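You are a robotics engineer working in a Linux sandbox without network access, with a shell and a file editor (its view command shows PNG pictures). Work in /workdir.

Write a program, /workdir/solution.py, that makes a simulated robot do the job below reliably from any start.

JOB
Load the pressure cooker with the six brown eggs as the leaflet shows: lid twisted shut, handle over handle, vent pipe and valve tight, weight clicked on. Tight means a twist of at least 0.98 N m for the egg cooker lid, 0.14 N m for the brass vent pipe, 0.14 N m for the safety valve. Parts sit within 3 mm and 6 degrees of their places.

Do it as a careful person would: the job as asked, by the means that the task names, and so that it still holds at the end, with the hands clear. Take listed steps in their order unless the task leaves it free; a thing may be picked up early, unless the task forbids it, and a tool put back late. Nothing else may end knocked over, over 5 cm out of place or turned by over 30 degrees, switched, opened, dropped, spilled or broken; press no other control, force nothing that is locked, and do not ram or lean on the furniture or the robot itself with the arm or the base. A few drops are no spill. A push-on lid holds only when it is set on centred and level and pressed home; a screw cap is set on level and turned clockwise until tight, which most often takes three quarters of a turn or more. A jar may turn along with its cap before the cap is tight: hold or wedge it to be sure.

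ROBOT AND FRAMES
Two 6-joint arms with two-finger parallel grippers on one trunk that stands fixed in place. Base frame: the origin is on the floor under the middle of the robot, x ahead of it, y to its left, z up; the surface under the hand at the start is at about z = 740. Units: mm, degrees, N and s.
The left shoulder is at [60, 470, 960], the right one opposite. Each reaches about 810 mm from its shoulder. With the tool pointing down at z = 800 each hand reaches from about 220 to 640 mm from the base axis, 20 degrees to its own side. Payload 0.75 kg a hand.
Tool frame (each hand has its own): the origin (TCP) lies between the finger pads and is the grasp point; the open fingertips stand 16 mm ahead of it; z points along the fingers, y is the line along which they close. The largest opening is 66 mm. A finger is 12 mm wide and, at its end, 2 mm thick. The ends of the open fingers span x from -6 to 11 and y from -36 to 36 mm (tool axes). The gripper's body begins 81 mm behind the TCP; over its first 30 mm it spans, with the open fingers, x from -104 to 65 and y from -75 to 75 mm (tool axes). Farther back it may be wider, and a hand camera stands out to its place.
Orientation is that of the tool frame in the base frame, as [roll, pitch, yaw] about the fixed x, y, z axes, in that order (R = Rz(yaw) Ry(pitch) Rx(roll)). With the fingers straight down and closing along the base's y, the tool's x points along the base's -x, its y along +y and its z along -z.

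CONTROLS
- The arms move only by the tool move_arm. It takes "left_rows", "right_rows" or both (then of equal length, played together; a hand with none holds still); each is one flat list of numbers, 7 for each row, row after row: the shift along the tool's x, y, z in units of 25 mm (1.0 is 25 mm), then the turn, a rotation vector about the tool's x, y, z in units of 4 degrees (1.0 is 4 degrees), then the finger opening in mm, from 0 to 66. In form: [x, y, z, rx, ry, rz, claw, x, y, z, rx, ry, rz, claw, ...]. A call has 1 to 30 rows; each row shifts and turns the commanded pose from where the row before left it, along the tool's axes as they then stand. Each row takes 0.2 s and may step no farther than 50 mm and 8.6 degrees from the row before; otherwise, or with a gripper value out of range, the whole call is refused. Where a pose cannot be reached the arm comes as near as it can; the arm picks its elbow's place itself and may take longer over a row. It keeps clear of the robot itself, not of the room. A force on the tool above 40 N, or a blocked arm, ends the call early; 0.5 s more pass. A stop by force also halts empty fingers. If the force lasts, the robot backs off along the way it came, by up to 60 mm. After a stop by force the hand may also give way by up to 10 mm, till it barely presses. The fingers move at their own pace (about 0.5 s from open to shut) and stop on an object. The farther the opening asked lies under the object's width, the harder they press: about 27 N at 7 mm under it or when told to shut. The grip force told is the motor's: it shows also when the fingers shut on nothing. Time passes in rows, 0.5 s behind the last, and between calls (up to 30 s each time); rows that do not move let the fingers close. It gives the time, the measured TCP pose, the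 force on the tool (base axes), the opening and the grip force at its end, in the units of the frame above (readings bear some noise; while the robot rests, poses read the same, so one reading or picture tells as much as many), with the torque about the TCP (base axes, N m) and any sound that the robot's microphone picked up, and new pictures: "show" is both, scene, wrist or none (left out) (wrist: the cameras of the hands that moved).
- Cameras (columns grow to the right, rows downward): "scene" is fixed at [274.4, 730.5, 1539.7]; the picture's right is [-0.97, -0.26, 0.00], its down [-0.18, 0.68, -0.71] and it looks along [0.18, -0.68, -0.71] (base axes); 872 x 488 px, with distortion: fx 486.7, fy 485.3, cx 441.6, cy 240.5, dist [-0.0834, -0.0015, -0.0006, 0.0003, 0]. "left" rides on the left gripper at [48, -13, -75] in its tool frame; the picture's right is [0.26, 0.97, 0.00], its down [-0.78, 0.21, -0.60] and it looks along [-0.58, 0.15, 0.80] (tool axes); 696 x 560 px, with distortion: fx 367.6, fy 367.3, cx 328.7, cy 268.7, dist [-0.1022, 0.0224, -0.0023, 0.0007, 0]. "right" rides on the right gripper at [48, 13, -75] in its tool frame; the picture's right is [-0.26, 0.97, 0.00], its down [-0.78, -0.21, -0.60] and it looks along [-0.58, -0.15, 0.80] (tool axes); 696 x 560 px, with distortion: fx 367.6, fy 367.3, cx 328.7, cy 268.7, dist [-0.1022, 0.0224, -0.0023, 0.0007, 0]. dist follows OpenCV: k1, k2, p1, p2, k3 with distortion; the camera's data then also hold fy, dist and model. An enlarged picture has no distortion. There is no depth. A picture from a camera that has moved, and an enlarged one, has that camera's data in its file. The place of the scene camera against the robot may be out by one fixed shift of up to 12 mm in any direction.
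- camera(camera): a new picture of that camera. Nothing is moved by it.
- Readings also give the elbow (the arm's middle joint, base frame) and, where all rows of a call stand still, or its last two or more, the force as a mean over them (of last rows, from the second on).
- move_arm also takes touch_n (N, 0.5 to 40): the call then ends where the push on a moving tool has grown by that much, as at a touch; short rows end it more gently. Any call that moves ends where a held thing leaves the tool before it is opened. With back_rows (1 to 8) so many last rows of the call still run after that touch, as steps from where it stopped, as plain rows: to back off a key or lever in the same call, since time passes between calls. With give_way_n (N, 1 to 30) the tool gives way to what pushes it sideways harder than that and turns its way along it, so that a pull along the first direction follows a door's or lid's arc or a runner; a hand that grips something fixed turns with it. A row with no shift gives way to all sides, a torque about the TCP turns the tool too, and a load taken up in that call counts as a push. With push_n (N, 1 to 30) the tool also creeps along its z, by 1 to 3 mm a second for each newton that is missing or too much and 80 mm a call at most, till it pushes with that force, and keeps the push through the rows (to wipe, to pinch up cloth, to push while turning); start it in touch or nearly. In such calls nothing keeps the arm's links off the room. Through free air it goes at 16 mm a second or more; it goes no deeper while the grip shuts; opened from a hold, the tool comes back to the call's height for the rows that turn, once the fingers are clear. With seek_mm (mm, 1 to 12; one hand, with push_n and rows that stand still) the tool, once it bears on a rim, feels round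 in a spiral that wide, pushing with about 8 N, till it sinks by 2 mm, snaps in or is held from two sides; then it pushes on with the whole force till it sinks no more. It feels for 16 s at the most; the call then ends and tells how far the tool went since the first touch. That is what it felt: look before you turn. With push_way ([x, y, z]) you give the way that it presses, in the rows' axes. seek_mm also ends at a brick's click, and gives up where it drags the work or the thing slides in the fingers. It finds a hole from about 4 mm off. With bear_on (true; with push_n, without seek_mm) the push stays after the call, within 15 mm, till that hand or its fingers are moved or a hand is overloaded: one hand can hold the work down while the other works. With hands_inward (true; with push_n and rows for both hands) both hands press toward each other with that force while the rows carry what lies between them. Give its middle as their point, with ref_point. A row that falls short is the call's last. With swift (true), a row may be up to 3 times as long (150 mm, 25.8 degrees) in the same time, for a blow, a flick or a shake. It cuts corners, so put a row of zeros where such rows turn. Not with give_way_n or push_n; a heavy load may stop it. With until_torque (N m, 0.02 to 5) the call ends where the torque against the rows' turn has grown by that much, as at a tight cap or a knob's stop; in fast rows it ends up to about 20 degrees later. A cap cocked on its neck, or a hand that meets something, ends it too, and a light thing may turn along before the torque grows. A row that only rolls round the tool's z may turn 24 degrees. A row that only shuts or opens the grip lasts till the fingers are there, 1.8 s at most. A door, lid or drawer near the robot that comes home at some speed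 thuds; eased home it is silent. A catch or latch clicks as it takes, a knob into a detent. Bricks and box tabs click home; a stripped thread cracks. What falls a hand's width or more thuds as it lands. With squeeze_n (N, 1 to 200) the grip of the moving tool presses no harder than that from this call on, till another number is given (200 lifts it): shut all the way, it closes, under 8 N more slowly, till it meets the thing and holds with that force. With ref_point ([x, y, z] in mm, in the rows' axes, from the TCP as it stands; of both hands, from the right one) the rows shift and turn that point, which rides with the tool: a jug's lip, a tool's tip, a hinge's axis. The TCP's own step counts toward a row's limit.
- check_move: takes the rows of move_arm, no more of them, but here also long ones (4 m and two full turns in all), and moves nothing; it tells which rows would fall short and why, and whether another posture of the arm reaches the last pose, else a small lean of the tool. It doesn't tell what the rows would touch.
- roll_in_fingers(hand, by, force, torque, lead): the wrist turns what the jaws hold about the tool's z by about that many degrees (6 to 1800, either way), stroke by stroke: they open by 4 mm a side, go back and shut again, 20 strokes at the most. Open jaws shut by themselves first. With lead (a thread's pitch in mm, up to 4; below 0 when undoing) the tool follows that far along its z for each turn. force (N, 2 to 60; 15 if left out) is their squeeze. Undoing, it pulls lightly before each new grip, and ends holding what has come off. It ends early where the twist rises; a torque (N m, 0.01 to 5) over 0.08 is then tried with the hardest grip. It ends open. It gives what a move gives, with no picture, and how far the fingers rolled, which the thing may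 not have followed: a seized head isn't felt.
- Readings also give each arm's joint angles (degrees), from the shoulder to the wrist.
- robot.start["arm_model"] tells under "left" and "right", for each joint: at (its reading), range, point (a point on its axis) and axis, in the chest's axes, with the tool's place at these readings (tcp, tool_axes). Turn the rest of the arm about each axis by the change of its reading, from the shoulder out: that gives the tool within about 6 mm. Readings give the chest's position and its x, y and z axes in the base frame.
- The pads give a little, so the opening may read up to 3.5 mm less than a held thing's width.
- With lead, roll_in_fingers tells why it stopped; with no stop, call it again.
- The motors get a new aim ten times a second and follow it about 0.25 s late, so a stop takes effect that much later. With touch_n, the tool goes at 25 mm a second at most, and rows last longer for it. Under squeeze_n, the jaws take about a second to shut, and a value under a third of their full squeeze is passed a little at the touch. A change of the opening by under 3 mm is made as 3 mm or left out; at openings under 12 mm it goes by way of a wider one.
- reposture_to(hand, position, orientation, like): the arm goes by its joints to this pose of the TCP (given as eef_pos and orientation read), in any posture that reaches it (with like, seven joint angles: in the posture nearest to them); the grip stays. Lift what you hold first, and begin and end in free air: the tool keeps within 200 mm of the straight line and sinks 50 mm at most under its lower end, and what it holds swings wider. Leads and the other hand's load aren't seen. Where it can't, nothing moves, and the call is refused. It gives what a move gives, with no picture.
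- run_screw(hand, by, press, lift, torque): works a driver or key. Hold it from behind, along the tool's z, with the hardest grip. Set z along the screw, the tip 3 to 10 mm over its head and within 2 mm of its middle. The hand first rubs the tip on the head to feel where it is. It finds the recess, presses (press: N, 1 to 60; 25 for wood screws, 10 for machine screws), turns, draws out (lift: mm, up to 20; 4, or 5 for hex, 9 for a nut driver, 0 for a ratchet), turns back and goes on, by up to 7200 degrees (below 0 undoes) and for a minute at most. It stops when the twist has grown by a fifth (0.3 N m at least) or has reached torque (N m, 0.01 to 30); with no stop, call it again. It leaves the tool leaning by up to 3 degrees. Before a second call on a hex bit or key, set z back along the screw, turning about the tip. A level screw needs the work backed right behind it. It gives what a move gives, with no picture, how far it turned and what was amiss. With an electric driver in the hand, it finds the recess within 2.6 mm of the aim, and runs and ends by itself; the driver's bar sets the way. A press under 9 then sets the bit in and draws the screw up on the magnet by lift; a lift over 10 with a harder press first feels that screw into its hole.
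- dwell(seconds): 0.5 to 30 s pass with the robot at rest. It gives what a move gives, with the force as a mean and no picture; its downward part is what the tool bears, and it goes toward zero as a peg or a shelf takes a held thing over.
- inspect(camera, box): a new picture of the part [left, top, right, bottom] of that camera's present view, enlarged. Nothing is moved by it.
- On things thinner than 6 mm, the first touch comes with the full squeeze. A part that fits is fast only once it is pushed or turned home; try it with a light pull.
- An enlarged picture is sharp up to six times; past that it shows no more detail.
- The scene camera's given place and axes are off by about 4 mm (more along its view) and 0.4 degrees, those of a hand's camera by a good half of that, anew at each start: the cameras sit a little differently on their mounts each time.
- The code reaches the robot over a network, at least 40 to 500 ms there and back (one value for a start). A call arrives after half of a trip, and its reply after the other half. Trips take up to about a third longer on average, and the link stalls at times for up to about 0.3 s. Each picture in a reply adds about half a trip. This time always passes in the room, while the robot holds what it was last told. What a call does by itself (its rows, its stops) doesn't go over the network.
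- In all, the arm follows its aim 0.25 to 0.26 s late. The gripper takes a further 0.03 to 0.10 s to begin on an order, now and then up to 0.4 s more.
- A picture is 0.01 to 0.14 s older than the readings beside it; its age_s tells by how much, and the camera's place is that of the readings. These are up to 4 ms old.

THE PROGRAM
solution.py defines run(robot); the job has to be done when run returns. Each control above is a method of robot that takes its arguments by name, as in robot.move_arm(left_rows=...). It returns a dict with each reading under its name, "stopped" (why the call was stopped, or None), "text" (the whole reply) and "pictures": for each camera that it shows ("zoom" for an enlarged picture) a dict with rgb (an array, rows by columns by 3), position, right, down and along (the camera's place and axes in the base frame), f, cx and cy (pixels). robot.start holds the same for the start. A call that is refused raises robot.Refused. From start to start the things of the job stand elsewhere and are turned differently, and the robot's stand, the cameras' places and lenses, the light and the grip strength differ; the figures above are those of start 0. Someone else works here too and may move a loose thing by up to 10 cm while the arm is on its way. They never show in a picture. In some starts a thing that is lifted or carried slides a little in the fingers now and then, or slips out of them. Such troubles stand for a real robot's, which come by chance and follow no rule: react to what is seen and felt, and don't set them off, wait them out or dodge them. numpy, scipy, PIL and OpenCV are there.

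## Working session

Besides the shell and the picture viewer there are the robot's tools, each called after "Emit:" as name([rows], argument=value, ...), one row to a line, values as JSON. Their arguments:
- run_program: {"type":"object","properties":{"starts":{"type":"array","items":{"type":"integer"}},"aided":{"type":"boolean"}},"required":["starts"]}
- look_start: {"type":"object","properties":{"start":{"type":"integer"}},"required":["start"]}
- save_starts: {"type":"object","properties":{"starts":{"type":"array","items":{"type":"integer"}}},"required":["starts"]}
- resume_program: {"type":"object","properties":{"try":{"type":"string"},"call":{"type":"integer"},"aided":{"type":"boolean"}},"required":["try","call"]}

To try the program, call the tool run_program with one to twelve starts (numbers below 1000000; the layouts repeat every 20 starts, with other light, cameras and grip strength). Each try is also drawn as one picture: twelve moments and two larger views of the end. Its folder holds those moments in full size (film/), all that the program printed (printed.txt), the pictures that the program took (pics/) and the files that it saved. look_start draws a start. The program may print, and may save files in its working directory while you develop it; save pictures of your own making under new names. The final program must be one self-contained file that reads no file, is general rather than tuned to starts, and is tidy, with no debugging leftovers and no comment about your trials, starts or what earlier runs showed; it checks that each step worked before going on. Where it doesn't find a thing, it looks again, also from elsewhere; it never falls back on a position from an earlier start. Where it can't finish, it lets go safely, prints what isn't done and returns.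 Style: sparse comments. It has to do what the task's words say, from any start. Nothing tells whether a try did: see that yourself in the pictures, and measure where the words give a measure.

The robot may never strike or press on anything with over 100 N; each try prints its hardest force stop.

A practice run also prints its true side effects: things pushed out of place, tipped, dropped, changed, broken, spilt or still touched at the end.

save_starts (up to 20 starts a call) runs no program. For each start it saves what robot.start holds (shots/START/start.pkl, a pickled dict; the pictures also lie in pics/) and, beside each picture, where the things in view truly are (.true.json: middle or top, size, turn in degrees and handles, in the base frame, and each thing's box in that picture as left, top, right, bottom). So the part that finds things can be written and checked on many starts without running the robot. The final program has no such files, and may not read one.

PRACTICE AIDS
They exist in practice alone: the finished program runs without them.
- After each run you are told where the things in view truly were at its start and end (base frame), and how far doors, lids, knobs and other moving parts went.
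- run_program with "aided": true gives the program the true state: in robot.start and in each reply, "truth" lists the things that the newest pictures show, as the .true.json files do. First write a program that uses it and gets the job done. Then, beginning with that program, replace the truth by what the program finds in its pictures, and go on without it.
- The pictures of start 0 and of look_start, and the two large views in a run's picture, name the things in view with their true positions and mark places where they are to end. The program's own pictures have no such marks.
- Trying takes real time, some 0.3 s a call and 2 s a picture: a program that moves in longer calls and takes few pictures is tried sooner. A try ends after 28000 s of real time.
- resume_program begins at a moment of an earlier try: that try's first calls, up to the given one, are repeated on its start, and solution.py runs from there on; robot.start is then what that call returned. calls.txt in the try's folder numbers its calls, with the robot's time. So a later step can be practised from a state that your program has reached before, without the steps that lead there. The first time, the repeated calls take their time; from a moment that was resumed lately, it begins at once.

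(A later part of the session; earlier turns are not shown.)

```bash
cd /workdir && cat dbg.py; cat t17.py; cat lidx.py | head -80
```

```text
"""development hooks: logging, drawing, checkpoints"""
import sys, os, io, time, pickle, numpy as np, cv2
sys.path.insert(0,'/workdir')
import core
from core import *
np.set_printoptions(suppress=True,precision=1,linewidth=220)
SHAPES=['POT','RACK','LID','EGG','PIPE','VALVE','WEIGHT','STAND']
class D: notes=True; jl=[]; n=0; calls=0; im=None; cell=None; verbose=True; robot=None; truth={}; draw=True; save=True; out='.'; lines=[]
class Pk(pickle.Pickler):
    def persistent_id(s,o):
        if isinstance(o,(Spy,Fake)): return ('robot',)
        if isinstance(o,Picture): return ('none',)
        if isinstance(o,list):
            for n in SHAPES:
                if o is getattr(core,n): return ('shape',n)
        if isinstance(o,Solid):
            for n in SHAPES:
                for i,p in enumerate(getattr(core,n)):
                    if o is p: return ('piece',n,i)
class Un(pickle.Unpickler):
    def persistent_load(s,p):
        if p[0]=='robot': return D.robot
        if p[0]=='none': return None
        return getattr(core,p[1]) if p[0]=='shape' else getattr(core,p[1])[min(p[2],len(getattr(core,p[1]))-1)]
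def dump(o,f):
    with open(f,'wb') as h: Pk(h).dump(o)
def load(f):
    with open(f,'rb') as h: return Un(h).load()
def true_pose(t):
    n=t['name']; c=np.array(t['centre'],float); a=t['yaw']+270; z=t['foot_top_z'][0]
    if 'pot' in n: return 'pot',np.r_[(c-48.5*heading(a))[:2],z],a
    if 'lid' in n: return 'lid',np.r_[(c-58.5*heading(a))[:2],z],a
    if 'rack' in n: return 'rack',np.r_[c[:2],z],t['yaw']
    if 'egg' in n: return 'egg',c,0
    if 'pipe' in n: return 'vent pipe',np.r_[c[:2],z+8],t['yaw']
    if 'valve' in n: return 'safety valve',np.r_[c[:2],z+8],t['yaw']
    if 'weight' in n: return 'weight',np.r_[c[:2],z],0
    return None,None,None
class Fake:
    def __init__(s,reply): s.reply=reply
    def camera(s,**k): return s.reply
class Spy:
    def __init__(s,robot): s.r=robot; s.start=robot.start; s.Refused=robot.Refused
    def __getattr__(s,name):
        f=getattr(s.r,name)
        def call(**k):
            r=f(**k); D.calls+=1
            extra=[l for l in r.get('text','').split('\n') if l and not l.startswith(('left_','right_','chest','clock','stops so far')) and 'joints allow a turn' not in l]
            if name!='camera' and (extra or r.get('stopped')): print(f'   [{D.calls}] {name}',{a:b for a,b in k.items() if 'rows' not in a},'|',r.get('stopped'),'|',' / '.join(extra)[:400])
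            if name=='camera' and k['camera']!='scene':
                flush(); D.n+=1; D.last=r
                if D.save: dump((D.cell,k['camera'],r),f'look{D.n:03d}.pkl')
                print(f'  look {D.n} [{D.calls}] {k["camera"]} at',getattr(D.cell,k['camera']).place)
            if name=='inspect' and D.cell.view is not None and 'Arm.enlargement' in str(sys._getframe(1).f_code.co_qualname):
                flush(); D.n+=1; dump((D.cell,k['camera'],r),f'look{D.n:03d}.pkl'); print(f'  look {D.n} [{D.calls}] zoom {k}')
            if 'truth' in r: D.truth=r['truth']
            return r
        return call
def flush():
    if D.im is not None: cv2.imwrite(f'{D.out}/look{D.n:03d}.jpg',D.im,[1,88])
    D.im=None
    if D.lines and D.verbose: print('     '+'; '.join(D.lines))
    D.lines=[]
def report(w,kind,arm,thing,pic,fit,ok):
    if D.im is None and D.draw: D.im=cv2.resize(pic.rgb[:,:,::-1],None,fx=1.5,fy=1.5,interpolation=cv2.INTER_CUBIC)
    if not fit.count or thing.name=='fingers' and ok and fit.surprise<1: return
    seen,match=fit_last[id(fit)] if id(fit) in fit_last else w.last
    px=(pic.pixels(seen)+.5)*1.5-.5
    if D.draw and (ok or kind=='track'):
        for p,m in zip(px,match): cv2.circle(D.im,tuple(np.rint(p*4).astype(int)),5,((0,255,0) if m else (255,0,0)) if ok else (0,0,255),-1,cv2.LINE_AA,2)
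        cv2.putText(D.im,f'{thing.name[:5]} {fit.share:.2f}/{fit.surprise:.0f}',tuple(np.clip(px.mean(0),10,1100).astype(int)),0,.45,(255,255,0) if ok else (0,0,255),1,cv2.LINE_AA)
    st=w.state; w.state=fit.state; p=thing.local if thing.carried else thing.pose; w.state=st
    txt=f'{"" if kind=="track" else "S:"}{"" if ok else "NO "}{thing.name} {fit.share:.2f}/{fit.surprise:.0f}/{fit.count}'
    if thing.name!='fingers' and (not thing.name.startswith('egg') or kind!='track' or thing.carried): txt+=f' {p[:3,3]}'+(f' {bearing(p[:3,0])%thing.period:.1f}' if thing.period else '')+(f' t{tilt(p):.1f}' if tilt(p)>.6 else '')
    if kind=='tumbled': txt+=f' axis {p[:3,2].round(2).tolist()} merits {sorted([round(float(m),2) for m,_ in w.fitted])[::-1][:5]}'
    if ok or kind!='search' or fit.share>.35: D.lines.append(txt)
fit_last={}
_fit=World.fit
def fit(w,*a,**k):
    r=_fit(w,*a,**k)
    if len(fit_last)>50: 
        for key in list(fit_last)[:30]: del fit_last[key]
    if r.count: fit_last[id(r)]=w.last
    return r
World.fit=fit; World.report=report
def status(c,truth=None):
    flush()
    T=[true_pose(t) for t in (truth or [])]
    for t in c.world.present():
        line=f'   {t.name:13s}{t.place} yaw {t.yaw%(t.period or 360):.1f} tilt {tilt(t.pose):.1f}'
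        m=[(norm(p-t.place),p,a) for n,p,a in T if n and t.name.startswith(n)]
        if m: _,p,a=min(m,key=lambda x:x[0]); line+=f'  err {t.place-p}'+(f' {wrap(t.yaw-a,t.period):.1f}' if t.period else '')
        print(line)
    for a in(c.left,c.right): print('  ',a.side,'off',c.world.state[a.offset].round(2).tolist(),'sd',np.sqrt(np.diag(c.world.cover)[a.offset]).round(2).tolist(),'seat',c.world.state[a.seat])
_follow=Arm.follow
def follow(a,path,touch=None,**k):
    flush(); q0=a.q.copy(); d0=a.drift.copy()
    try: return _follow(a,path,touch,**k)
    finally:
        cmd=a.solve(a.command,a.q)
        if cmd is not None:
            D.jl.append(dict(n=D.calls,side=a.side,q0=q0,q=a.q.copy(),path=np.array(path),cmd=cmd,slack=a.slack.copy(),drift=d0,F=a.force,M=a.moment,load=a.load and a.load.name,touch=touch,J=a.forward(a.q)[1]))
        print(f'   [{D.calls}] {a.side[0]} n{len(path)} at {a.place} lag {getattr(a,"lag",0)} F {a.force} M {a.moment.round(2).tolist()} gap {a.gap}'+('' if touch is None else f' supp {a.support:.1f}'))
Arm.follow=follow
_fingers=Arm.fingers
def fingers(a,o,*r,**k):
    flush(); _fingers(a,o,*r,**k); print(f'   [{D.calls}] {a.side[0]} fingers {o} {k} gap {a.gap} force {a.reply[a.side+"_gripper_force"]} at {a.place}')
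Arm.fingers=fingers
OUT=sys.stdout
def say(*a): print(*a); print(*a,file=OUT)
def truth(c,names=None):
    r=D.robot.camera(camera='scene'); flush()
    for t in r.get('truth',[]):
        n,p,a=true_pose(t)
        if n and (not names or n in names): print('   TRUTH',n,p,a%360,'tilt',t['tilt'],t['foot_top_z'],{k:v for k,v in t.items() if k not in('name','centre','size','yaw','tilt','foot_top_z','box')})
def note(c,tag,thing):
    flush(); line=f'   NOTE {tag}: {thing.name} est {thing.place} yaw {thing.yaw%360:.1f} tilt {tilt(thing.pose):.1f} {np.degrees(thing.pose[:2,2])}'
    if D.truth and D.notes:
        r=D.robot.camera(camera='scene'); T=[(norm(p-thing.place),p,a,t) for t in r['truth'] for n,p,a in [true_pose(t)] if n and thing.name.startswith(n)]
        if T: _,p,a,t=min(T,key=lambda x:x[0]); line+=f' | true {p} yaw {a%360:.0f} tilt {t["tilt"]} z {t["foot_top_z"]} '+str({k:v for k,v in t.items() if k not in('name','centre','size','yaw','tilt','foot_top_z','box')} or '')
    print(line)
Cell.note=note
def main(robot,f,cls,resume=None):
    import contextlib,traceback
    global OUT; OUT=sys.stdout
    with open('log.txt','w') as h, contextlib.redirect_stdout(h):
        t=time.time()
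        try: f(begin(robot,cls,resume))
        except Exception: flush(); say(traceback.format_exc()[-700:])
        pickle.dump(D.jl,open('jl.pkl','wb')); D.jl=[]
        flush(); say(f'calls {D.calls} looks {D.n} cpu {time.process_time():.0f} wall {time.time()-t:.0f}')
def begin(robot,cls=None,resume=None):
    D.robot=Spy(robot); D.truth=robot.start.get('truth'); D.n=0; D.calls=0; D.im=None; D.lines=[]
    if resume and 'look' in resume: D.cell=load(resume)[0]; D.n=int(resume[-7:-4])
    elif resume: D.cell,D.calls,D.n=load(resume)
    else: D.cell=cls(D.robot)
    return D.cell
def check(name):
    flush(); dump((D.cell,D.calls,D.n),f'ck_{name}.pkl'); print(f'== checkpoint {name} call {D.calls}')
def zoom(c,arm,place,half,name):
    r=D.robot.r.camera(camera=arm.side)['pictures'][arm.side] if not hasattr(D,'cam'+arm.side) else getattr(D,'cam'+arm.side)
    if not hasattr(D,'cam'+arm.side): D.calls+=1; setattr(D,'cam'+arm.side,r)
    p=apply(inverse(arm.camera),place); K=np.array([[r['f'],0,r['cx']],[0,r['fy'],r['cy']],[0,0,1]])
    u,v=cv2.projectPoints(p[None],np.zeros(3),np.zeros(3),K,np.array(r['dist'],float))[0].ravel(); h=half*r['f']/p[2]
    box=[int(max(0,u-h)),int(max(0,v-h)),int(min(695,u+h)),int(min(559,v+h))]
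    z=D.robot.inspect(camera=arm.side,box=box); pic=z['pictures']['zoom']
    cv2.imwrite(f'zoom_{name}.png',pic['rgb'][:,:,::-1]); dump((c,arm.side,z),f'zoom_{name}.pkl')
_roll=Arm.roll
def roll(a,deg,*r,**k):
    flush(); q=a.q[5]; ok=_roll(a,deg,*r,**k); cmd=a.solve(a.command,a.q)
    print(f'   [{D.calls}] roll {deg:.0f} {r} {k} ok {ok} turned {q-a.q[5]:.1f} q5 {a.q[5]:.1f} lag5 {cmd[5]-a.q[5]:.2f} M {a.moment.round(2).tolist()} F {a.force} gap {a.gap} grip {a.reply[a.side+"_gripper_force"]} at {a.place} t {a.reply["clock"]}')
    return ok
Arm.roll=roll

def mark(c,steps):
    c.done=13-len(steps); check(f'{c.done:02d}'); say(f'step {c.done} done at t={c.left.reply["clock"]:.0f}/{c.right.reply["clock"]:.0f} attempt {c.attempt}') if c.attempt or not steps else None
Job.mark=mark; Job.done=0
def loud(*a,**k):
    flush(); print(*a,**k)
    if sys.stdout is not OUT: print(f'[{D.calls}]',*a,**k,file=OUT)
core.print=loud
def upgrade(c):
    c.world.arms=[c.left,c.right]
    for t in c.world.things:
        if t.name in('pot','lid'): t.solids=[p for p in t.shape if isinstance(p,Solid)]
    return c
_load=load
def load(f):
    o=_load(f); upgrade(o[0] if isinstance(o,tuple) else o); return o
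"""constrained vs free fit shares over saved looks"""
import glob,sys
from dbg import *
D.draw=False; D.verbose=False
rng=np.random.default_rng(0)
def prep(f):
    c,side,r=load(f); arm=getattr(c,side); D.cell=c
    if 'zoom' in r['pictures']: return None
    return c,arm,arm.masked(Picture(r['pictures'][side]))
def free(w,arm,t,pic):
    cover=w.cover.copy(); state=w.state.copy()
    w.loosen(t.slot,[6,6,6,2,2,3])
    best=w.best_fit(arm,t,pic)
    for k in range(8):
        base=nudged(t.base,best.state[t.slot]) if best.count else t.local
        g=nudged(base,rng.normal(size=6)*[2,2,3,1,1,1]); g=t.holder.pose@g if t.holder else g
        f=w.fit(arm,t,pic,g)
        if f.share>best.share: best=f
    w.cover=cover
    return best
if __name__=='__main__':
  out=[]
  for f in [f for a in sys.argv[2:] for f in sorted(glob.glob(f'runs/{a}/look*.pkl'))]:
    p=prep(f)
    if not p: continue
    c,arm,pic=p; w=c.world
    for t in sorted(w.present(),key=lambda t:(not t.carried,-t.radius)):
        if not t.watched: continue
        pose=inverse(arm.camera)@t.pose
        if not(pose[2,3]>0 and norm(pose[:3,3])<350+3*t.radius): continue
        pts,_,fr,_,_=w.edges(arm,t,pic)
        if (fr&pic.shows(apply(pose,pts))).sum()<24: continue
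        a=w.best_fit(arm,t,pic)
        b=free(w,arm,t,pic) if t.radius>50 or t.name!='egg' else a
        out.append((f,arm.side,t.name,t.carried,norm(pose[:3,3]),a.count,a.share,a.surprise,b.share,b.surprise))
        if a.share>=.5 and a.surprise<30: w.accept(a)
  pickle.dump(out,open(sys.argv[1],'wb'))
from dbg import *
def T(tag,arm):
    r=D.robot.camera(camera='scene'); t={true_pose(t)[0]:t for t in r['truth']}
    l,p=t['lid'],t.get('pot')
    print('STEP',tag,'lid',l['centre'],l['yaw'],l['tilt'],l['foot_top_z'],'pot',p and (p['centre'],p['yaw'],p['tilt'],p['foot_top_z']),'lag',arm.lag[:3],'F',arm.force,'left F',D.cell.left.force,D.cell.left.moment.round(2).tolist())
def trial(c,tag):
    arm, lid, pot = c.right, c.lid, c.pot
    ears = [down([-117, 0, 79], 0, lean) @ frame([-3, 0, -13]) for lean in (25, 35)]
    c.grasp(c.left, pot, ears, 59, 45)
    c.reach(arm, lid, [down([c.LEVER, 0, 36], 180, lean) for lean in (0, 12, 24)], 44, 45)
    start, centre = arm.pose, pot.place
    at=[0]
    def to(a):
        n=int(abs(a-at[0])/1.33)+1
        arm.haul([turned(start, centre, -x * UP) for x in np.linspace(at[0], a, n+1)[1:]]); at[0]=a
        T(f'{tag} {a}',arm)
    T('ready',arm)
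    to(32); ok=span(arm.lag)>8
    to(-3); to(0)
    arm.relax(); arm.fingers(66); c.left.fingers(66,2); c.left.rise(70); arm.rise(60)
    lid.disturb(); c.look(c.left); c.look(arm); c.note('back',lid)
    return ok
def press(c,force):
    arm,lid=c.left,c.lid
    def hand(h):
        top=apply(lid.pose,[-25,0,30+h]); return down(top,bearing(top-arm.shoulder))@frame([-3,0,-17.5])
    c.travel(arm,hand(40)); arm.fingers(0,3); arm.lower(hand(4)); arm.lower(hand(0),6,3)
    arm.press(force); T(f'pressed {force}',arm); arm.rise(70); arm.fingers(66)
```

```bash
cd /workdir; ls runs | tail -20; grep -v "look \|^     " runs/037*/log.txt | cut -c1-170 | head -120
```

```text
028_start26
029_start26
030_start26
031_start26
032_start27
032_start28
033_start28
034_start29
034_start30
035_start29
036_start31
036_start32
036_start33
036_start34
036_start35
036_start36
037_start31
038_start33
039_start33
040_start33
   [2] l n1 at [420.7  68.5 900.6] lag [ 0.3  0.2 -0.6 -0.  -0.1  0.1] F [ 9.4 -9.4 -0.8] M [-0.1, -0.12, 0.06] gap 35.7
   [4] l fingers 0 {'squeeze_n': 200} gap 22.4 force 28.9 at [421.   68.1 900.6]
   [5] l fingers 0 {} gap 22.4 force 28.6 at [421.   68.1 900.6]
STEP 100 turned 100.0 lag -0.35 M 0.078 F [ 0.6 -1.6 -0.5] gap 22.4 at [420.8  68.2 900.3] pipe (array([428.,  72., 880.]), 64.0) lid (array([428.1,  71.9, 842. ]), 262.0
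STEP 50 turned 150.0 lag -0.32 M 0.097 F [-1.1  0.7 -0.1] gap 22.4 at [420.9  68.5 900.2] pipe (array([428.,  72., 880.]), 14.0) lid (array([428.1,  71.9, 842. ]), 262.0)
STEP 3 turned 152.7 lag -0.08 M 0.092 F [ 2.9 -3.1 -0.1] gap 22.4 at [420.9  68.4 900.2] pipe (array([428.,  72., 880.]), 11.0) lid (array([428.1,  71.9, 842. ]), 262.0) 
STEP 3 turned 155.8 lag -0.21 M 0.114 F [ 3.3 -2.6 -0.6] gap 22.4 at [420.9  68.4 900.2] pipe (array([428.,  72., 880.]), 8.0) lid (array([428.1,  71.9, 842. ]), 262.0) 
STEP 3 turned 158.7 lag -0.09 M 0.163 F [ 2.3 -2.9  0.1] gap 22.4 at [420.9  68.5 900.2] pipe (array([428.,  72., 880.]), 5.0) lid (array([428.1,  71.9, 842. ]), 262.0) 
STEP 3 turned 161.6 lag 0.01 M 0.171 F [ 2.5 -3.8  0.3] gap 22.4 at [421.   68.7 900.1] pipe (array([428.,  72., 880.]), 2.0) lid (array([428.1,  71.9, 842. ]), 262.0) 
STEP 3 turned 164.5 lag 0.12 M 0.212 F [ 2.8 -3.7 -0.7] gap 22.4 at [421.   68.7 900.1] pipe (array([428.,  72., 880.]), 0.0) lid (array([428.1,  71.9, 842. ]), 262.0) 
STEP 3 turned 167.8 lag -0.12 M 0.178 F [ 1.8 -0.7 -0.1] gap 22.4 at [421.   68.7 900.2] pipe (array([428.,  72., 880.]), -2.0) lid (array([428.1,  71.9, 842. ]), 262.0) 
STEP 3 turned 170.7 lag -0.08 M 0.096 F [-5.4  6.1 -0.7] gap 22.1 at [420.9  68.8 900.3] pipe (array([428.,  72., 880.]), -2.0) lid (array([428.1,  71.9, 842. ]), 262.0) 
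STEP 3 turned 173.9 lag -0.28 M 0.132 F [ 2.3 -3.   0.1] gap 22.1 at [421.   68.7 900.3] pipe (array([428.,  72., 880.]), -2.0) lid (array([428.1,  71.9, 842. ]), 262.0) 
STEP 3 turned 176.4 lag 0.23 M 0.232 F [ 2.4 -2.8  0.4] gap 22.1 at [421.1  68.5 900.3] pipe (array([428.,  72., 880.]), -3.0) lid (array([428.1,  71.9, 842. ]), 262.0) 
STEP 3 turned 179.7 lag -0.09 M 0.240 F [ 1.1 -1.5  0.3] gap 22.1 at [421.   68.7 900.3] pipe (array([428.,  72., 880.]), -5.0) lid (array([428.1,  71.9, 842. ]), 262.0) 
STEP 3 turned 182.7 lag -0.09 M 0.283 F [ 1.8 -3.   0.6] gap 22.1 at [421.   68.6 900.3] pipe (array([428.,  72., 880.]), -8.0) lid (array([428.1,  71.9, 842. ]), 262.0) 
STEP 3 turned 185.4 lag 0.19 M 0.286 F [ 1.8 -2.7  0.3] gap 22.1 at [421.   68.7 900.3] pipe (array([428.,  72., 880.]), -10.0) lid (array([427.1,  71.9, 842. ]), 262.0) 
STEP 3 turned 188.0 lag 0.61 M 0.324 F [-2.2  1.8 -0.2] gap 22.1 at [421.   68.8 900.3] pipe (array([428.,  72., 880.]), -12.0) lid (array([428.2,  71.8, 842. ]), 261.0) 
STEP 3 turned 191.4 lag 0.19 M 0.314 F [ 0.9 -1.9  0. ] gap 22.1 at [421.   68.8 900.3] pipe (array([428.,  72., 880.]), -15.0) lid (array([428.2,  71.8, 842. ]), 261.0) 
STEP 3 turned 194.5 lag 0.16 M 0.372 F [ 1.5 -1.9 -0.3] gap 22.1 at [421.1  68.7 900.3] pipe (array([428.,  72., 880.]), -17.0) lid (array([428.2,  71.8, 842. ]), 261.0) 
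STEP 3 turned 197.1 lag 0.48 M 0.463 F [ 2.3 -2.7 -0.2] gap 22.4 at [421.1  68.7 900.3] pipe (array([428.,  72., 880.]), -18.0) lid (array([428.2,  71.8, 842. ]), 261.0) 
STEP 3 turned 200.2 lag 0.41 M 0.374 F [-2.5  2.7 -1.1] gap 22.4 at [421.1  69.1 900.3] pipe (array([428.,  72., 880.]), -18.0) lid (array([428.2,  71.8, 842. ]), 261.0) 
STEP 3 turned 203.5 lag 0.15 M 0.327 F [-2.5  1.2  0.4] gap 22.4 at [421.3  69.2 900.4] pipe (array([428.,  72., 880.]), -18.0) lid (array([428.2,  71.8, 842. ]), 261.0) 
STEP 3 turned 206.6 lag 0.07 M 0.285 F [-2.5  3.2  0.7] gap 22.4 at [421.4  69.1 900.4] pipe (array([428.,  72., 880.]), -18.0) lid (array([428.2,  71.8, 842. ]), 261.0) 
STEP 3 turned 209.5 lag 0.13 M 0.256 F [-3.1  3.1  0. ] gap 22.4 at [421.4  69.1 900.5] pipe (array([428.,  72., 880.]), -18.0) lid (array([428.2,  71.8, 842. ]), 261.0) 
STEP 3 turned 212.6 lag 0.04 M 0.219 F [-2.   1.6  0.2] gap 22.4 at [421.4  69.1 900.5] pipe (array([428.,  72., 880.]), -18.0) lid (array([428.2,  71.8, 842. ]), 261.0) 
STEP 3 turned 215.6 lag 0.05 M 0.183 F [-1.9  2.1  0.1] gap 22.1 at [421.4  69.  900.5] pipe (array([428.,  72., 880.]), -18.0) lid (array([428.2,  71.8, 842. ]), 261.0) 
STEP 3 turned 218.8 lag -0.15 M 0.169 F [-1.7  2.2  0.4] gap 22.4 at [421.5  69.  900.6] pipe (array([428.,  72., 880.]), -18.0) lid (array([428.2,  71.8, 842. ]), 261.0)
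STEP 3 turned 221.6 lag 0.06 M 0.224 F [ 2.7 -3.6 -0.3] gap 22.1 at [421.5  68.9 900.6] pipe (array([428.,  72., 880.]), -18.0) lid (array([428.2,  71.8, 842. ]), 261.0) 
STEP -1 turned 221.5 lag -0.88 M -0.032 F [ 0.  -0.5  0.8] gap 22.1 at [421.4  68.9 900.6] pipe (array([428.,  72., 880.]), -18.0) lid (array([428.2,  71.8, 842. ]), 261.
STEP -1 turned 221.1 lag -1.48 M -0.293 F [ 5.6 -4.  -0.1] gap 22.1 at [421.5  68.8 900.6] pipe (array([428.,  72., 880.]), -17.0) lid (array([428.2,  71.8, 842. ]), 261.
STEP -1 turned 220.0 lag -1.37 M -0.297 F [-6.7  7.7  0.3] gap 22.1 at [421.2  68.9 900.7] pipe (array([428.,  72., 880.]), -17.0) lid (array([428.2,  71.8, 842. ]), 261.
STEP -1 turned 218.9 lag -1.27 M -0.333 F [ 5.6 -5.3  1.6] gap 22.1 at [421.4  68.8 900.6] pipe (array([428.,  72., 880.]), -16.0) lid (array([428.2,  71.8, 842. ]), 261.
STEP -1 turned 218.0 lag -1.37 M -0.312 F [ 5.7 -4.8  1. ] gap 22.1 at [421.4  68.8 900.6] pipe (array([428.,  72., 880.]), -15.0) lid (array([428.2,  71.8, 842. ]), 261.
STEP -1 turned 217.4 lag -1.76 M -0.328 F [-2.5  3.7 -0.3] gap 22.1 at [421.3  68.8 900.6] pipe (array([428.,  72., 880.]), -15.0) lid (array([428.2,  71.8, 842. ]), 261.
STEP -3 turned 214.1 lag -1.47 M -0.331 F [ 2.7 -2.1  0.7] gap 22.1 at [421.3  68.8 900.6] pipe (array([428.,  72., 880.]), -12.0) lid (array([428.2,  71.8, 842. ]), 261.
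STEP -3 turned 210.9 lag -1.27 M -0.282 F [ 3.7 -1.7 -0.4] gap 22.1 at [421.3  68.8 900.6] pipe (array([428.,  72., 880.]), -8.0) lid (array([428.2,  71.8, 842. ]), 261.0
STEP -3 turned 207.8 lag -1.18 M -0.276 F [-2.4  2.6  0.3] gap 22.1 at [421.2  68.9 900.7] pipe (array([428.,  72., 880.]), -5.0) lid (array([428.2,  71.8, 842. ]), 261.0
STEP -3 turned 204.7 lag -1.06 M -0.195 F [ 4.7 -5.4  1.5] gap 22.1 at [421.2  68.9 900.7] pipe (array([428.,  72., 880.]), -2.0) lid (array([427.1,  71.9, 842. ]), 262.0
STEP -3 turned 201.7 lag -1.08 M -0.210 F [ 5.5 -5.3  1.8] gap 22.1 at [421.2  68.9 900.7] pipe (array([428.,  72., 880.]), 1.0) lid (array([427.1,  71.9, 842. ]), 262.0)
STEP -3 turned 198.5 lag -0.86 M -0.184 F [ 2.3 -1.  -0.6] gap 22.1 at [421.1  68.9 900.7] pipe (array([428.,  72., 880.]), 4.0) lid (array([427.1,  71.9, 842. ]), 262.0)
STEP 3 turned 200.8 lag -0.17 M 0.157 F [-2.2  1.4  0. ] gap 22.1 at [421.1  68.9 900.7] pipe (array([428.,  72., 880.]), 2.0) lid (array([427.1,  71.9, 842. ]), 262.0) 
STEP 3 turned 203.5 lag 0.09 M 0.167 F [-1.5  2.9 -0.3] gap 22.1 at [421.1  68.9 900.7] pipe (array([428.,  72., 880.]), 0.0) lid (array([427.1,  71.9, 842. ]), 262.0) 
STEP 3 turned 206.8 lag -0.19 M 0.267 F [-1.8  2.4 -1.4] gap 22.1 at [421.1  68.8 900.7] pipe (array([428.,  72., 880.]), -3.0) lid (array([427.1,  71.9, 842. ]), 262.0) 
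STEP 3 turned 209.5 lag 0.12 M 0.308 F [-1.8  1.6  0.3] gap 22.1 at [421.1  68.8 900.7] pipe (array([428.,  72., 880.]), -5.0) lid (array([427.1,  71.9, 842. ]), 262.0) 
STEP 3 turned 212.5 lag 0.13 M 0.253 F [ 2.6 -3.3 -0.2] gap 22.1 at [421.2  68.8 900.7] pipe (array([428.,  72., 880.]), -8.0) lid (array([427.1,  71.9, 842. ]), 262.0) 
STEP 3 turned 215.6 lag -0.00 M 0.324 F [ 3.4 -2.9  0.7] gap 22.1 at [421.2  68.7 900.7] pipe (array([428.,  72., 880.]), -10.0) lid (array([427.1,  71.9, 842. ]), 262.0)
STEP 3 turned 218.4 lag 0.20 M 0.285 F [ 2.8 -2.   0.8] gap 22.1 at [421.2  68.7 900.7] pipe (array([428.,  72., 880.]), -13.0) lid (array([427.1,  71.9, 842. ]), 262.0) 
STEP 3 turned 221.5 lag 0.10 M 0.296 F [ 2.1 -2.6 -0.3] gap 22.1 at [421.2  68.7 900.7] pipe (array([428.,  72., 880.]), -15.0) lid (array([427.1,  71.9, 842. ]), 262.0) 
STEP 3 turned 224.3 lag 0.28 M 0.372 F [ 1.9 -3.   0.4] gap 22.1 at [421.2  68.8 900.7] pipe (array([428.,  72., 880.]), -17.0) lid (array([428.2,  71.8, 842. ]), 261.0) 
STEP 3 turned 227.5 lag 0.10 M 0.385 F [ 1.6 -3.  -0.2] gap 22.1 at [421.4  69.  900.7] pipe (array([428.,  72., 880.]), -17.0) lid (array([428.2,  71.8, 842. ]), 261.0) 
calls 101 looks 88 cpu 2 wall 342
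```

```bash
cd /workdir && for r in 032_start27 034_start29 034_start30 035_start29 036_start31 036_start32 036_start33 036_start35; do echo $r; grep "\] roll" runs/$r/log.txt | sed -E 's/.*roll (-?[0-9]+) .* ok (\w+) turned (-?[0-9.]+) q5 (-?[0-9.]+) lag5 (-?[0-9.]+) M \[[^,]*, [^,]*, ([-0-9.]+)\].*/\1:\2:\3:M\6/' | tr '\n' ' ' | sed 's/True/T/g; s/False/F/g'; echo; done
```

```text
032_start27
300:T:299.2:M0.1 -300:T:-299.4:M-0.09 300:T:299.5:M0.11 -300:T:-298.9:M-0.09 300:T:300.0:M0.1 -300:T:-299.1:M-0.06 300:F:196.7:M-0.18 -1:T:-1.1:M-0.15 8:F:0.6:M-0.06 300:T:299.4:M0.09 -300:T:-299.6:M-0.07 300:T:299.8:M0.11 -300:T:-299.2:M-0.09 300:T:299.8:M0.12 -300:T:-299.1:M-0.06 300:F:180.0:M-0.31 -1:T:-0.8:M-0.34 8:F:1.4:M-0.01 
034_start29

034_start30
300:T:298.7:M0.1 -300:T:-299.3:M-0.11 300:T:299.6:M0.06 -300:T:-299.5:M-0.07 300:T:299.7:M0.11 -300:T:-298.7:M-0.11 300:F:199.6:M-0.24 -1:T:-0.8:M-0.29 8:F:0.7:M-0.08 300:T:299.7:M0.07 -300:T:-299.2:M-0.12 300:T:299.8:M0.15 -300:T:-299.1:M-0.1 300:T:299.7:M0.14 -300:T:-299.1:M-0.09 300:F:176.0:M-0.13 -1:T:-1.0:M-0.3 8:F:0.6:M-0.02 
035_start29
300:T:298.9:M0.09 -300:T:-299.6:M-0.09 300:T:299.9:M0.16 -300:T:-299.0:M-0.12 300:T:299.6:M0.11 -300:T:-299.2:M-0.08 300:T:299.7:M0.14 -300:T:-299.4:M-0.09 300:F:14.0:M-0.25 -1:T:-1.0:M-0.31 8:F:1.0:M-0.13 300:T:299.1:M0.14 -300:T:-299.3:M-0.09 300:T:299.9:M0.09 -300:T:-299.4:M-0.04 300:T:300.0:M0.14 -300:T:-299.2:M-0.14 300:F:180.2:M-0.25 -1:T:-0.9:M-0.34 8:F:1.1:M-0.1 
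036_start31
300:T:299.8:M0.09 -300:T:-299.4:M-0.06 300:T:300.1:M0.08 -300:T:-299.2:M-0.06 300:T:299.9:M0.06 -300:T:-299.5:M-0.05 300:F:254.8:M-0.09 -1:T:-1.3:M-0.08 8:T:7.5:M0.09 -240:T:-239.5:M-0.09 
036_start32
300:T:298.9:M0.15 -300:T:-299.2:M-0.05 300:T:299.9:M0.14 -300:T:-299.1:M-0.1 300:T:299.9:M0.14 -300:T:-299.2:M-0.06 300:F:197.1:M-0.28 -1:T:-0.7:M-0.28 8:F:0.6:M-0.11 300:T:299.7:M0.09 -300:T:-299.3:M-0.1 300:T:299.8:M0.16 -300:T:-299.3:M-0.11 300:T:299.8:M0.12 -300:T:-299.1:M-0.09 300:F:178.7:M-0.33 -1:T:-1.0:M-0.34 8:F:1.6:M0.04 
036_start33
300:T:299.7:M0.11 -300:T:-299.6:M-0.08 300:T:299.9:M0.09 -300:T:-299.5:M-0.07 300:T:299.7:M0.14 -300:T:-299.2:M-0.05 300:T:299.3:M0.48 -300:T:-299.2:M-0.23 
036_start35
300:T:298.9:M0.13 -300:T:-299.3:M-0.09 300:T:299.7:M0.1 -300:T:-299.2:M-0.11 300:T:299.2:M0.14 -300:T:-299.1:M-0.11 300:F:283.8:M0.09 -1:T:-0.5:M-0.1 8:T:7.1:M0.09 -300:T:-299.1:M-0.09 
```

```bash
cd /workdir && for r in 032_start27 032_start28 033_start28 034_start30 035_start29 036_start31 036_start32 036_start33 036_start35; do echo $r; grep -E "NOTE (released|tight [-0-9.]+: lid|tight: pot|set down: lid)" runs/$r/log.txt | cut -c9-190; done
```

```text
032_start27
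set down: lid est [451.4  79.9 843.3] yaw 284.4 tilt 0.2 [-0.2 -0. ] | true [450.9  77.9 842. ] yaw 287 tilt 0 z [842.0, 897.0] 
released [-0.8  1.1 89.7] 27.3: lid est [452.4  80.4 841.3] yaw 286.2 tilt 0.3 [0.2 0.2] | true [450.9  77.9 842. ] yaw 287 tilt 0 z [842.0, 897.0] 
released: pot est [450.8  79.5 751.6] yaw 258.9 tilt 0.3 [0.2 0.1] | true [450.4  78.8 752. ] yaw 260 tilt 0 z [752.0, 852.0] 
tight 3.2: lid est [445.7  80.8 842. ] yaw 263.0 tilt 0.1 [-0.1  0. ] | true [445.2  76.8 842. ] yaw 261 tilt 0 z [842.0, 896.0] 
tight: pot est [445.2  80.3 751.6] yaw 257.8 tilt 0.1 [0.1 0.1] | true [445.9  76.3 752. ] yaw 257 tilt 0 z [752.0, 852.0] 
032_start28
033_start28
034_start30
set down: lid est [436.4  88.9 841.3] yaw 283.7 tilt 0.2 [-0.2  0.2] | true [432.9  85.5 842. ] yaw 285 tilt 0 z [842.0, 897.0] 
released [-0.1  0.7 90.2] 25.3: lid est [436.9  88.4 841.9] yaw 284.4 tilt 0.1 [0.1 0. ] | true [432.9  85.5 842. ] yaw 285 tilt 0 z [842.0, 897.0] 
released: pot est [436.2  88.4 751.7] yaw 259.0 tilt 0.1 [-0.   0.1] | true [433.3  85.6 752. ] yaw 259 tilt 0 z [752.0, 852.0] 
tight 1.3599999999999994: lid est [433.2  86.6 842.4] yaw 260.8 tilt 0.2 [-0.1  0.2] | true [430.2  84.6 842. ] yaw 260 tilt 0 z [842.0, 896.0] 
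tight: pot est [433.8  86.7 751.6] yaw 258.8 tilt 0.1 [-0.1  0.1] | true [429.3  84.6 752. ] yaw 259 tilt 0 z [752.0, 852.0] 
035_start29
036_start31
set down: lid est [425.5  67.3 843. ] yaw 285.3 tilt 0.3 [-0.3  0.1] | true [431.9  71.9 842. ] yaw 287 tilt 0 z [842.0, 897.0] 
released [-0.3  0.6 90.8] 25.4: lid est [425.5  67.8 842.9] yaw 285.3 tilt 0.2 [-0.   0.2] | true [431.9  71.9 842. ] yaw 287 tilt 0 z [842.0, 897.0] 
released: pot est [425.   67.7 752.1] yaw 259.9 tilt 0.1 [-0.1 -0.1] | true [431.6  71.9 752. ] yaw 261 tilt 0 z [752.0, 852.0] 
tight 1.0800000000000012: lid est [422.   67.7 842.5] yaw 263.4 tilt 0.2 [0.1 0.2] | true [429.2  70.8 842. ] yaw 261 tilt 0 z [842.0, 896.0] 
tight: pot est [422.6  67.6 752.3] yaw 259.0 tilt 0.1 [-0.1  0. ] | true [428.4  70.8 752. ] yaw 260 tilt 0 z [752.0, 852.0] 
036_start32
set down: lid est [434.8  79.3 841.3] yaw 285.0 tilt 0.2 [-0.1  0.2] | true [434.9  78.5 842. ] yaw 285 tilt 0 z [842.0, 897.0] 
released [-0.4  1.3 90.1] 24.9: lid est [435.2  79.9 842.1] yaw 284.5 tilt 0.3 [-0.3  0. ] | true [434.9  78.5 843. ] yaw 285 tilt 0 z [843.0, 897.0] 
released: pot est [433.9  79.9 751.9] yaw 259.6 tilt 0.1 [-0.1 -0.1] | true [435.3  77.6 752. ] yaw 259 tilt 0 z [752.0, 852.0] 
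tight 0.8800000000000011: lid est [428.2  77.4 842.5] yaw 262.9 tilt 0.1 [0. 0.] | true [429.2  76.6 842. ] yaw 260 tilt 0 z [842.0, 896.0] 
tight: pot est [428.8  77.9 752.1] yaw 258.0 tilt 0.1 [-0.1 -0. ] | true [430.1  76.4 752. ] yaw 258 tilt 0 z [752.0, 852.0] 
036_start33
set down: lid est [424.5  68.7 842.5] yaw 285.6 tilt 0.2 [ 0.1 -0.1] | true [429.9  66.2 842. ] yaw 286 tilt 0 z [842.0, 897.0] 
released [-0.9 -0.1 89.9] 26.0: lid est [424.4  69.  842. ] yaw 286.0 tilt 0.1 [-0.1  0.1] | true [429.9  67.2 842. ] yaw 286 tilt 0 z [842.0, 897.0] 
released: pot est [424.6  68.2 752.1] yaw 260.0 tilt 0.1 [-0.1 -0. ] | true [429.4  66.8 752. ] yaw 260 tilt 0 z [752.0, 852.0] 
tight -3.4: lid est [424.2  69.1 842.5] yaw 257.3 tilt 0.1 [0.  0.1] | true [430.1  66.5 842. ] yaw 255 tilt 0 z [842.0, 897.0] 
tight: pot est [424.1  69.7 752.2] yaw 259.6 tilt 0.0 [-0. -0.] | true [429.4  66.8 752. ] yaw 260 tilt 0 z [752.0, 852.0] 
036_start35
set down: lid est [439.7  73.7 842.9] yaw 285.1 tilt 0.1 [-0.1  0.1] | true [436.9  79.2 842. ] yaw 286 tilt 0 z [842.0, 897.0] 
released [-0.3  0.1 90.4] 25.2: lid est [439.5  74.2 842.5] yaw 284.9 tilt 0.2 [ 0.2 -0.1] | true [436.9  79.2 842. ] yaw 286 tilt 0 z [842.0, 897.0] 
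released: pot est [439.3  74.1 752. ] yaw 259.8 tilt 0.2 [ 0.1 -0.1] | true [436.6  78.9 752. ] yaw 261 tilt 0 z [752.0, 852.0] 
tight 1.0400000000000005: lid est [433.   71.9 842.9] yaw 262.4 tilt 0.1 [0.1 0. ] | true [431.2  76.8 842. ] yaw 261 tilt 0 z [842.0, 896.0] 
tight: pot est [433.8  72.3 752.3] yaw 259.3 tilt 0.1 [ 0.  -0.1] | true [430.4  76.8 752. ] yaw 260 tilt 0 z [752.0, 852.0] 
```

```bash
cd /workdir && awk '/NOTE over: lid/,/NOTE released: pot/' runs/036_start33/log.txt | cut -c1-200 | head -40; echo; awk '/NOTE close: lid/,/NOTE set down: lid/' runs/036_start32/log.txt | cut -c1-200 | head -20
```

```text
   NOTE over: lid est [426.   68.6 880. ] yaw 285.0 tilt 0.3 [-0.2 -0.2] | true [431.9  66.5 879. ] yaw 285 tilt 0 z [879.0, 933.0] 
   [428] l n2 at [444.2   4.4 929.3] lag [-1.   1.  -4.7  0.   0.2 -0.1] F [ 4.2 -5.2 -0.9] M [-0.01, -0.06, -0.07] gap 27.6 supp -0.4
   [429] l n4 at [443.    5.6 912.5] lag [ 0.2 -0.2  4.3 -0.2 -0.   0.3] F [ 11.4 -13.   -2.8] M [0.01, -0.04, 0.08] gap 27.6 supp -2.2
  look 77 [430] right at [ 261.8 -128.3  982.4]
     lid 0.74/3/175 [77.1 -0.1 33.4] 180.8 t15.6; pot 0.68/1/135 [425.  68. 752.] 260.1
   NOTE close: lid est [425.4  68.7 859.5] yaw 285.0 tilt 0.1 [ 0.1 -0.1] | true [431.9  67.5 859. ] yaw 285 tilt 0 z [859.0, 914.0] 
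   [432] l n1 at [443.    7.2 907.5] lag [ 0.4 -1.9  1.4 -0.4 -0.3 -0.1] F [-1.6  2.7 -5.3] M [-0.19, -0.07, -0.06] gap 27.6
   [433] l n1 at [444.3   4.2 913.7] lag [-0.7  1.1 -4.9  0.5  0.1  0. ] F [-7.3  8.2 -5.5] M [-0.2, -0.13, 0.01] gap 27.6
   [434] l n2 at [444.7   5.9 907.3] lag [-1.2 -0.5  1.5 -0.   0.2  0. ] F [-0.9  2.1 -1.4] M [-0.12, -0.02, -0.03] gap 27.6
   [435] l n1 at [444.9   4.2 909.7] lag [-1.3  1.2 -0.9  0.4  0.3 -0. ] F [ 1.3 -0.9 -1.6] M [0.0, -0.05, -0.07] gap 27.6
   [436] l n1 at [444.3   5.2 909.1] lag [-0.8  0.1 -0.2  0.   0.1 -0.1] F [ 6.6 -4.9 -1.7] M [-0.14, -0.05, -0.1] gap 27.6
   [437] l n2 at [444.5   5.2 907.3] lag [-1.   0.1 -2.4  0.1  0.1 -0.1] F [ 5.7 -7.4 -1.8] M [-0.04, -0.01, 0.08] gap 27.6 supp -1.2
   [438] l n2 at [442.9   6.4 895.4] lag [ 0.6 -1.1  5.6 -0.2  0.1 -0. ] F [ 6.4 -4.2 -1.7] M [-0.24, 0.14, -0.08] gap 27.6 supp -1.0
   [439] l n1 at [442.6   6.3 896.2] lag [ 0.9 -0.9  0.8 -0.4 -0.2  0.1] F [-8.8 10.4 -4.4] M [-0.17, -0.15, 0.01] gap 27.6 supp -3.7
   [440] l n1 at [442.8   6.  896.1] lag [ 0.7 -0.7 -3.2 -0.3 -0.1  0.1] F [-3.   4.7 -1.1] M [0.02, -0.11, -0.02] gap 27.6 supp -0.4
   [441] l n2 at [443.1   5.9 895.2] lag [ 0.3 -0.6 -6.3 -0.1 -0.1 -0.1] F [ 3.7 -4.4  8.9] M [0.52, 0.19, 0.05] gap 27.6 supp 9.6
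   NOTE set down: lid est [424.5  68.7 842.5] yaw 285.6 tilt 0.2 [ 0.1 -0.1] | true [429.9  66.2 842. ] yaw 286 tilt 0 z [842.0, 897.0] 
   [443] l fingers 50 {} gap 49.7 force 0.1 at [443.6   3.5 893.1]
   [444] l n9 at [445.1   1.8 973.7] lag [ -1.5   1.7 -10.8   1.2   0.9  -0.3] F [-10.5  13.3  -3.2] M [-0.04, -0.08, -0.04] gap 49.7
  look 78 [445] right at [ 260.9 -129.   983.1]
     lid 0.82/0/167 [424.7  68.7 842.2] 285.4; pot 0.66/2/77 [424.1  68.9 752. ] 259.3
  look 79 [446] left at [445.1   1.7 973.6]
     lid 0.82/12/145 [424.3  69.  842.1] 286.0; pot 0.82/1/27 [424.6  68.2 752.1] 260.0
   NOTE released [-0.9 -0.1 89.9] 26.0: lid est [424.4  69.  842. ] yaw 286.0 tilt 0.1 [-0.1  0.1] | true [429.9  67.2 842. ] yaw 286 tilt 0 z [842.0, 897.0] 
   NOTE released: pot est [424.6  68.2 752.1] yaw 260.0 tilt 0.1 [-0.1 -0. ] | true [429.4  66.8 752. ] yaw 260 tilt 0 z [752.0, 852.0] 
   NOTE over: lid est [424.2  69.1 842. ] yaw 255.8 tilt 0.1 [-0.1 -0.1] | true [430.1  66.5 842. ] yaw 255 tilt 0 z [842.0, 896.0] 
   [532] l n2 at [423.3  69.5 921.2] lag [ 0.7 -0.2  0.1  0.2  0.   0.1] F [ 1.  -2.   3.2] M [0.07, 0.01, 0.07] gap 22.5 supp 1.5
   [533] l n2 at [422.8  71.1 914.8] lag [ 1.2 -1.9  2.2 -0.6 -0.5  0.1] F [-5.7  8.  -1.5] M [-0.08, 0.05, -0.06] gap 22.5 supp -3.2
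   [534] l n1 at [425.1  68.7 914. ] lag [-1.   0.6 -1.5  0.1  0.1  0. ] F [ 2.2 -3.3  1.4] M [0.07, 0.0, 0.0] gap 22.5 supp -0.3
   [535] l n1 at [424.9  69.1 911.1] lag [-0.8  0.2  0.4  0.2  0.1 -0.4] F [ 5.8 -8.   0.7] M [0.06, 0.07, -0.06] gap 22.5
   [536] l n1 at [423.4  69.7 904.9] lag [ 0.7 -0.4  3.3  0.1 -0.2 -0.3] F [ 0.3 -2.8 -3.4] M [-0.03, -0.15, 0.12] gap 22.5 supp -5.1
   [537] l n1 at [423.6  70.1 906.4] lag [ 0.5 -0.8 -1.  -0.1 -0.1 -0.1] F [-6.7  8.2 -1.9] M [-0.13, 0.0, 0.0] gap 22.5 supp -3.6
   [538] l n1 at [424.2  69.3 904.5] lag [-0.1 -0.  -2.   0.   0.2  0.1] F [ 1.1 -1.8  8.2] M [-0.14, 0.16, 0.07] gap 22.5 supp 6.5
   NOTE in [0.2 0.  4. ]: vent pipe est [424.4  69.1 883.7] yaw 76.5 tilt 0.2 [-0.2  0. ] | true [430.  67. 884.] yaw 0 tilt 0 z [876.0, 918.0] 
   [540] roll 300 (12,) {'until_torque': 0.2} ok True turned 299.7 q5 -147.1 lag5 -0.43 M [-0.21, 0.07, 0.11] F [-4.2  3.4  3.1] gap 22.5 grip 32.7 at [423.3  69.2 903.4] t 706.4
  look 94 [541] left at [423.3  69.2 903.4]
     vent pipe 0.80/1/64 [ 0.3 -0.  20.7]; lid 0.68/1/147 [423.9  68.9 842. ] 256.1
   NOTE started [0.  0.3 3. ]: vent pipe est [423.9  69.1 882.7] yaw 136.4 tilt 0.1 [0.  0.1] | true [429.  67. 883.] yaw 0 tilt 0 z [875.0, 917.0] 
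   [544] l fingers 36 {} gap 35.4 force 0.1 at [422.7  70.  904. ]
   [545] roll -300 () {} ok True turned -299.6 q5 152.5 lag5 0.57 M [0.02, 0.08, -0.08] F [-2.7  3.6 -2.4] gap 35.4 grip 0.1 at [423.3  70.2 904.3] t 713.7

   NOTE close: lid est [433.1  80.4 862.7] yaw 284.9 tilt 0.2 [ 0.2 -0. ] | true [432.9  79.5 861. ] yaw 285 tilt 1 z [861.0, 918.0] 
   [377] l n2 at [451.2  17.4 906.4] lag [ 0.1 -0.2  1.6 -0.   0.1  0. ] F [ 2.5 -0.8  0. ] M [-0.08, 0.05, -0.12] gap 27.5
   [378] l n1 at [450.6  17.9 907.9] lag [ 0.6 -0.7  0.1 -0.2  0.   0.2] F [-9.4 10.8 -4.1] M [-0.12, -0.17, -0.07] gap 27.5
   [379] l n2 at [451.   16.7 901.9] lag [ 0.2  0.5  1.   0.1 -0.1 -0. ] F [-0.2  0.3 -1.7] M [-0.01, -0.04, -0.01] gap 27.5 supp -1.6
   [380] l n1 at [451.4  16.8 898.3] lag [-0.1  0.4 -0.4  0.1  0.1 -0. ] F [ 1.8 -1.8 -0.9] M [-0.07, 0.09, 0.14] gap 27.5 supp -0.8
   [381] l n2 at [451.2  16.9 895.3] lag [ 0.   0.3 -2.3  0.2  0.1  0.4] F [-2.9  2.3 -0.7] M [0.12, -0.09, 0.09] gap 27.5 supp -0.3
   [382] l n2 at [451.9  16.7 893.6] lag [-0.8  0.5 -5.6  0.2  0.1  0.1] F [ 3.9 -3.   9.5] M [0.35, 0.23, -0.3] gap 27.5 supp 9.8
   NOTE set down: lid est [434.8  79.3 841.3] yaw 285.0 tilt 0.2 [-0.1  0.2] | true [434.9  78.5 842. ] yaw 285 tilt 0 z [842.0, 897.0] 
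```

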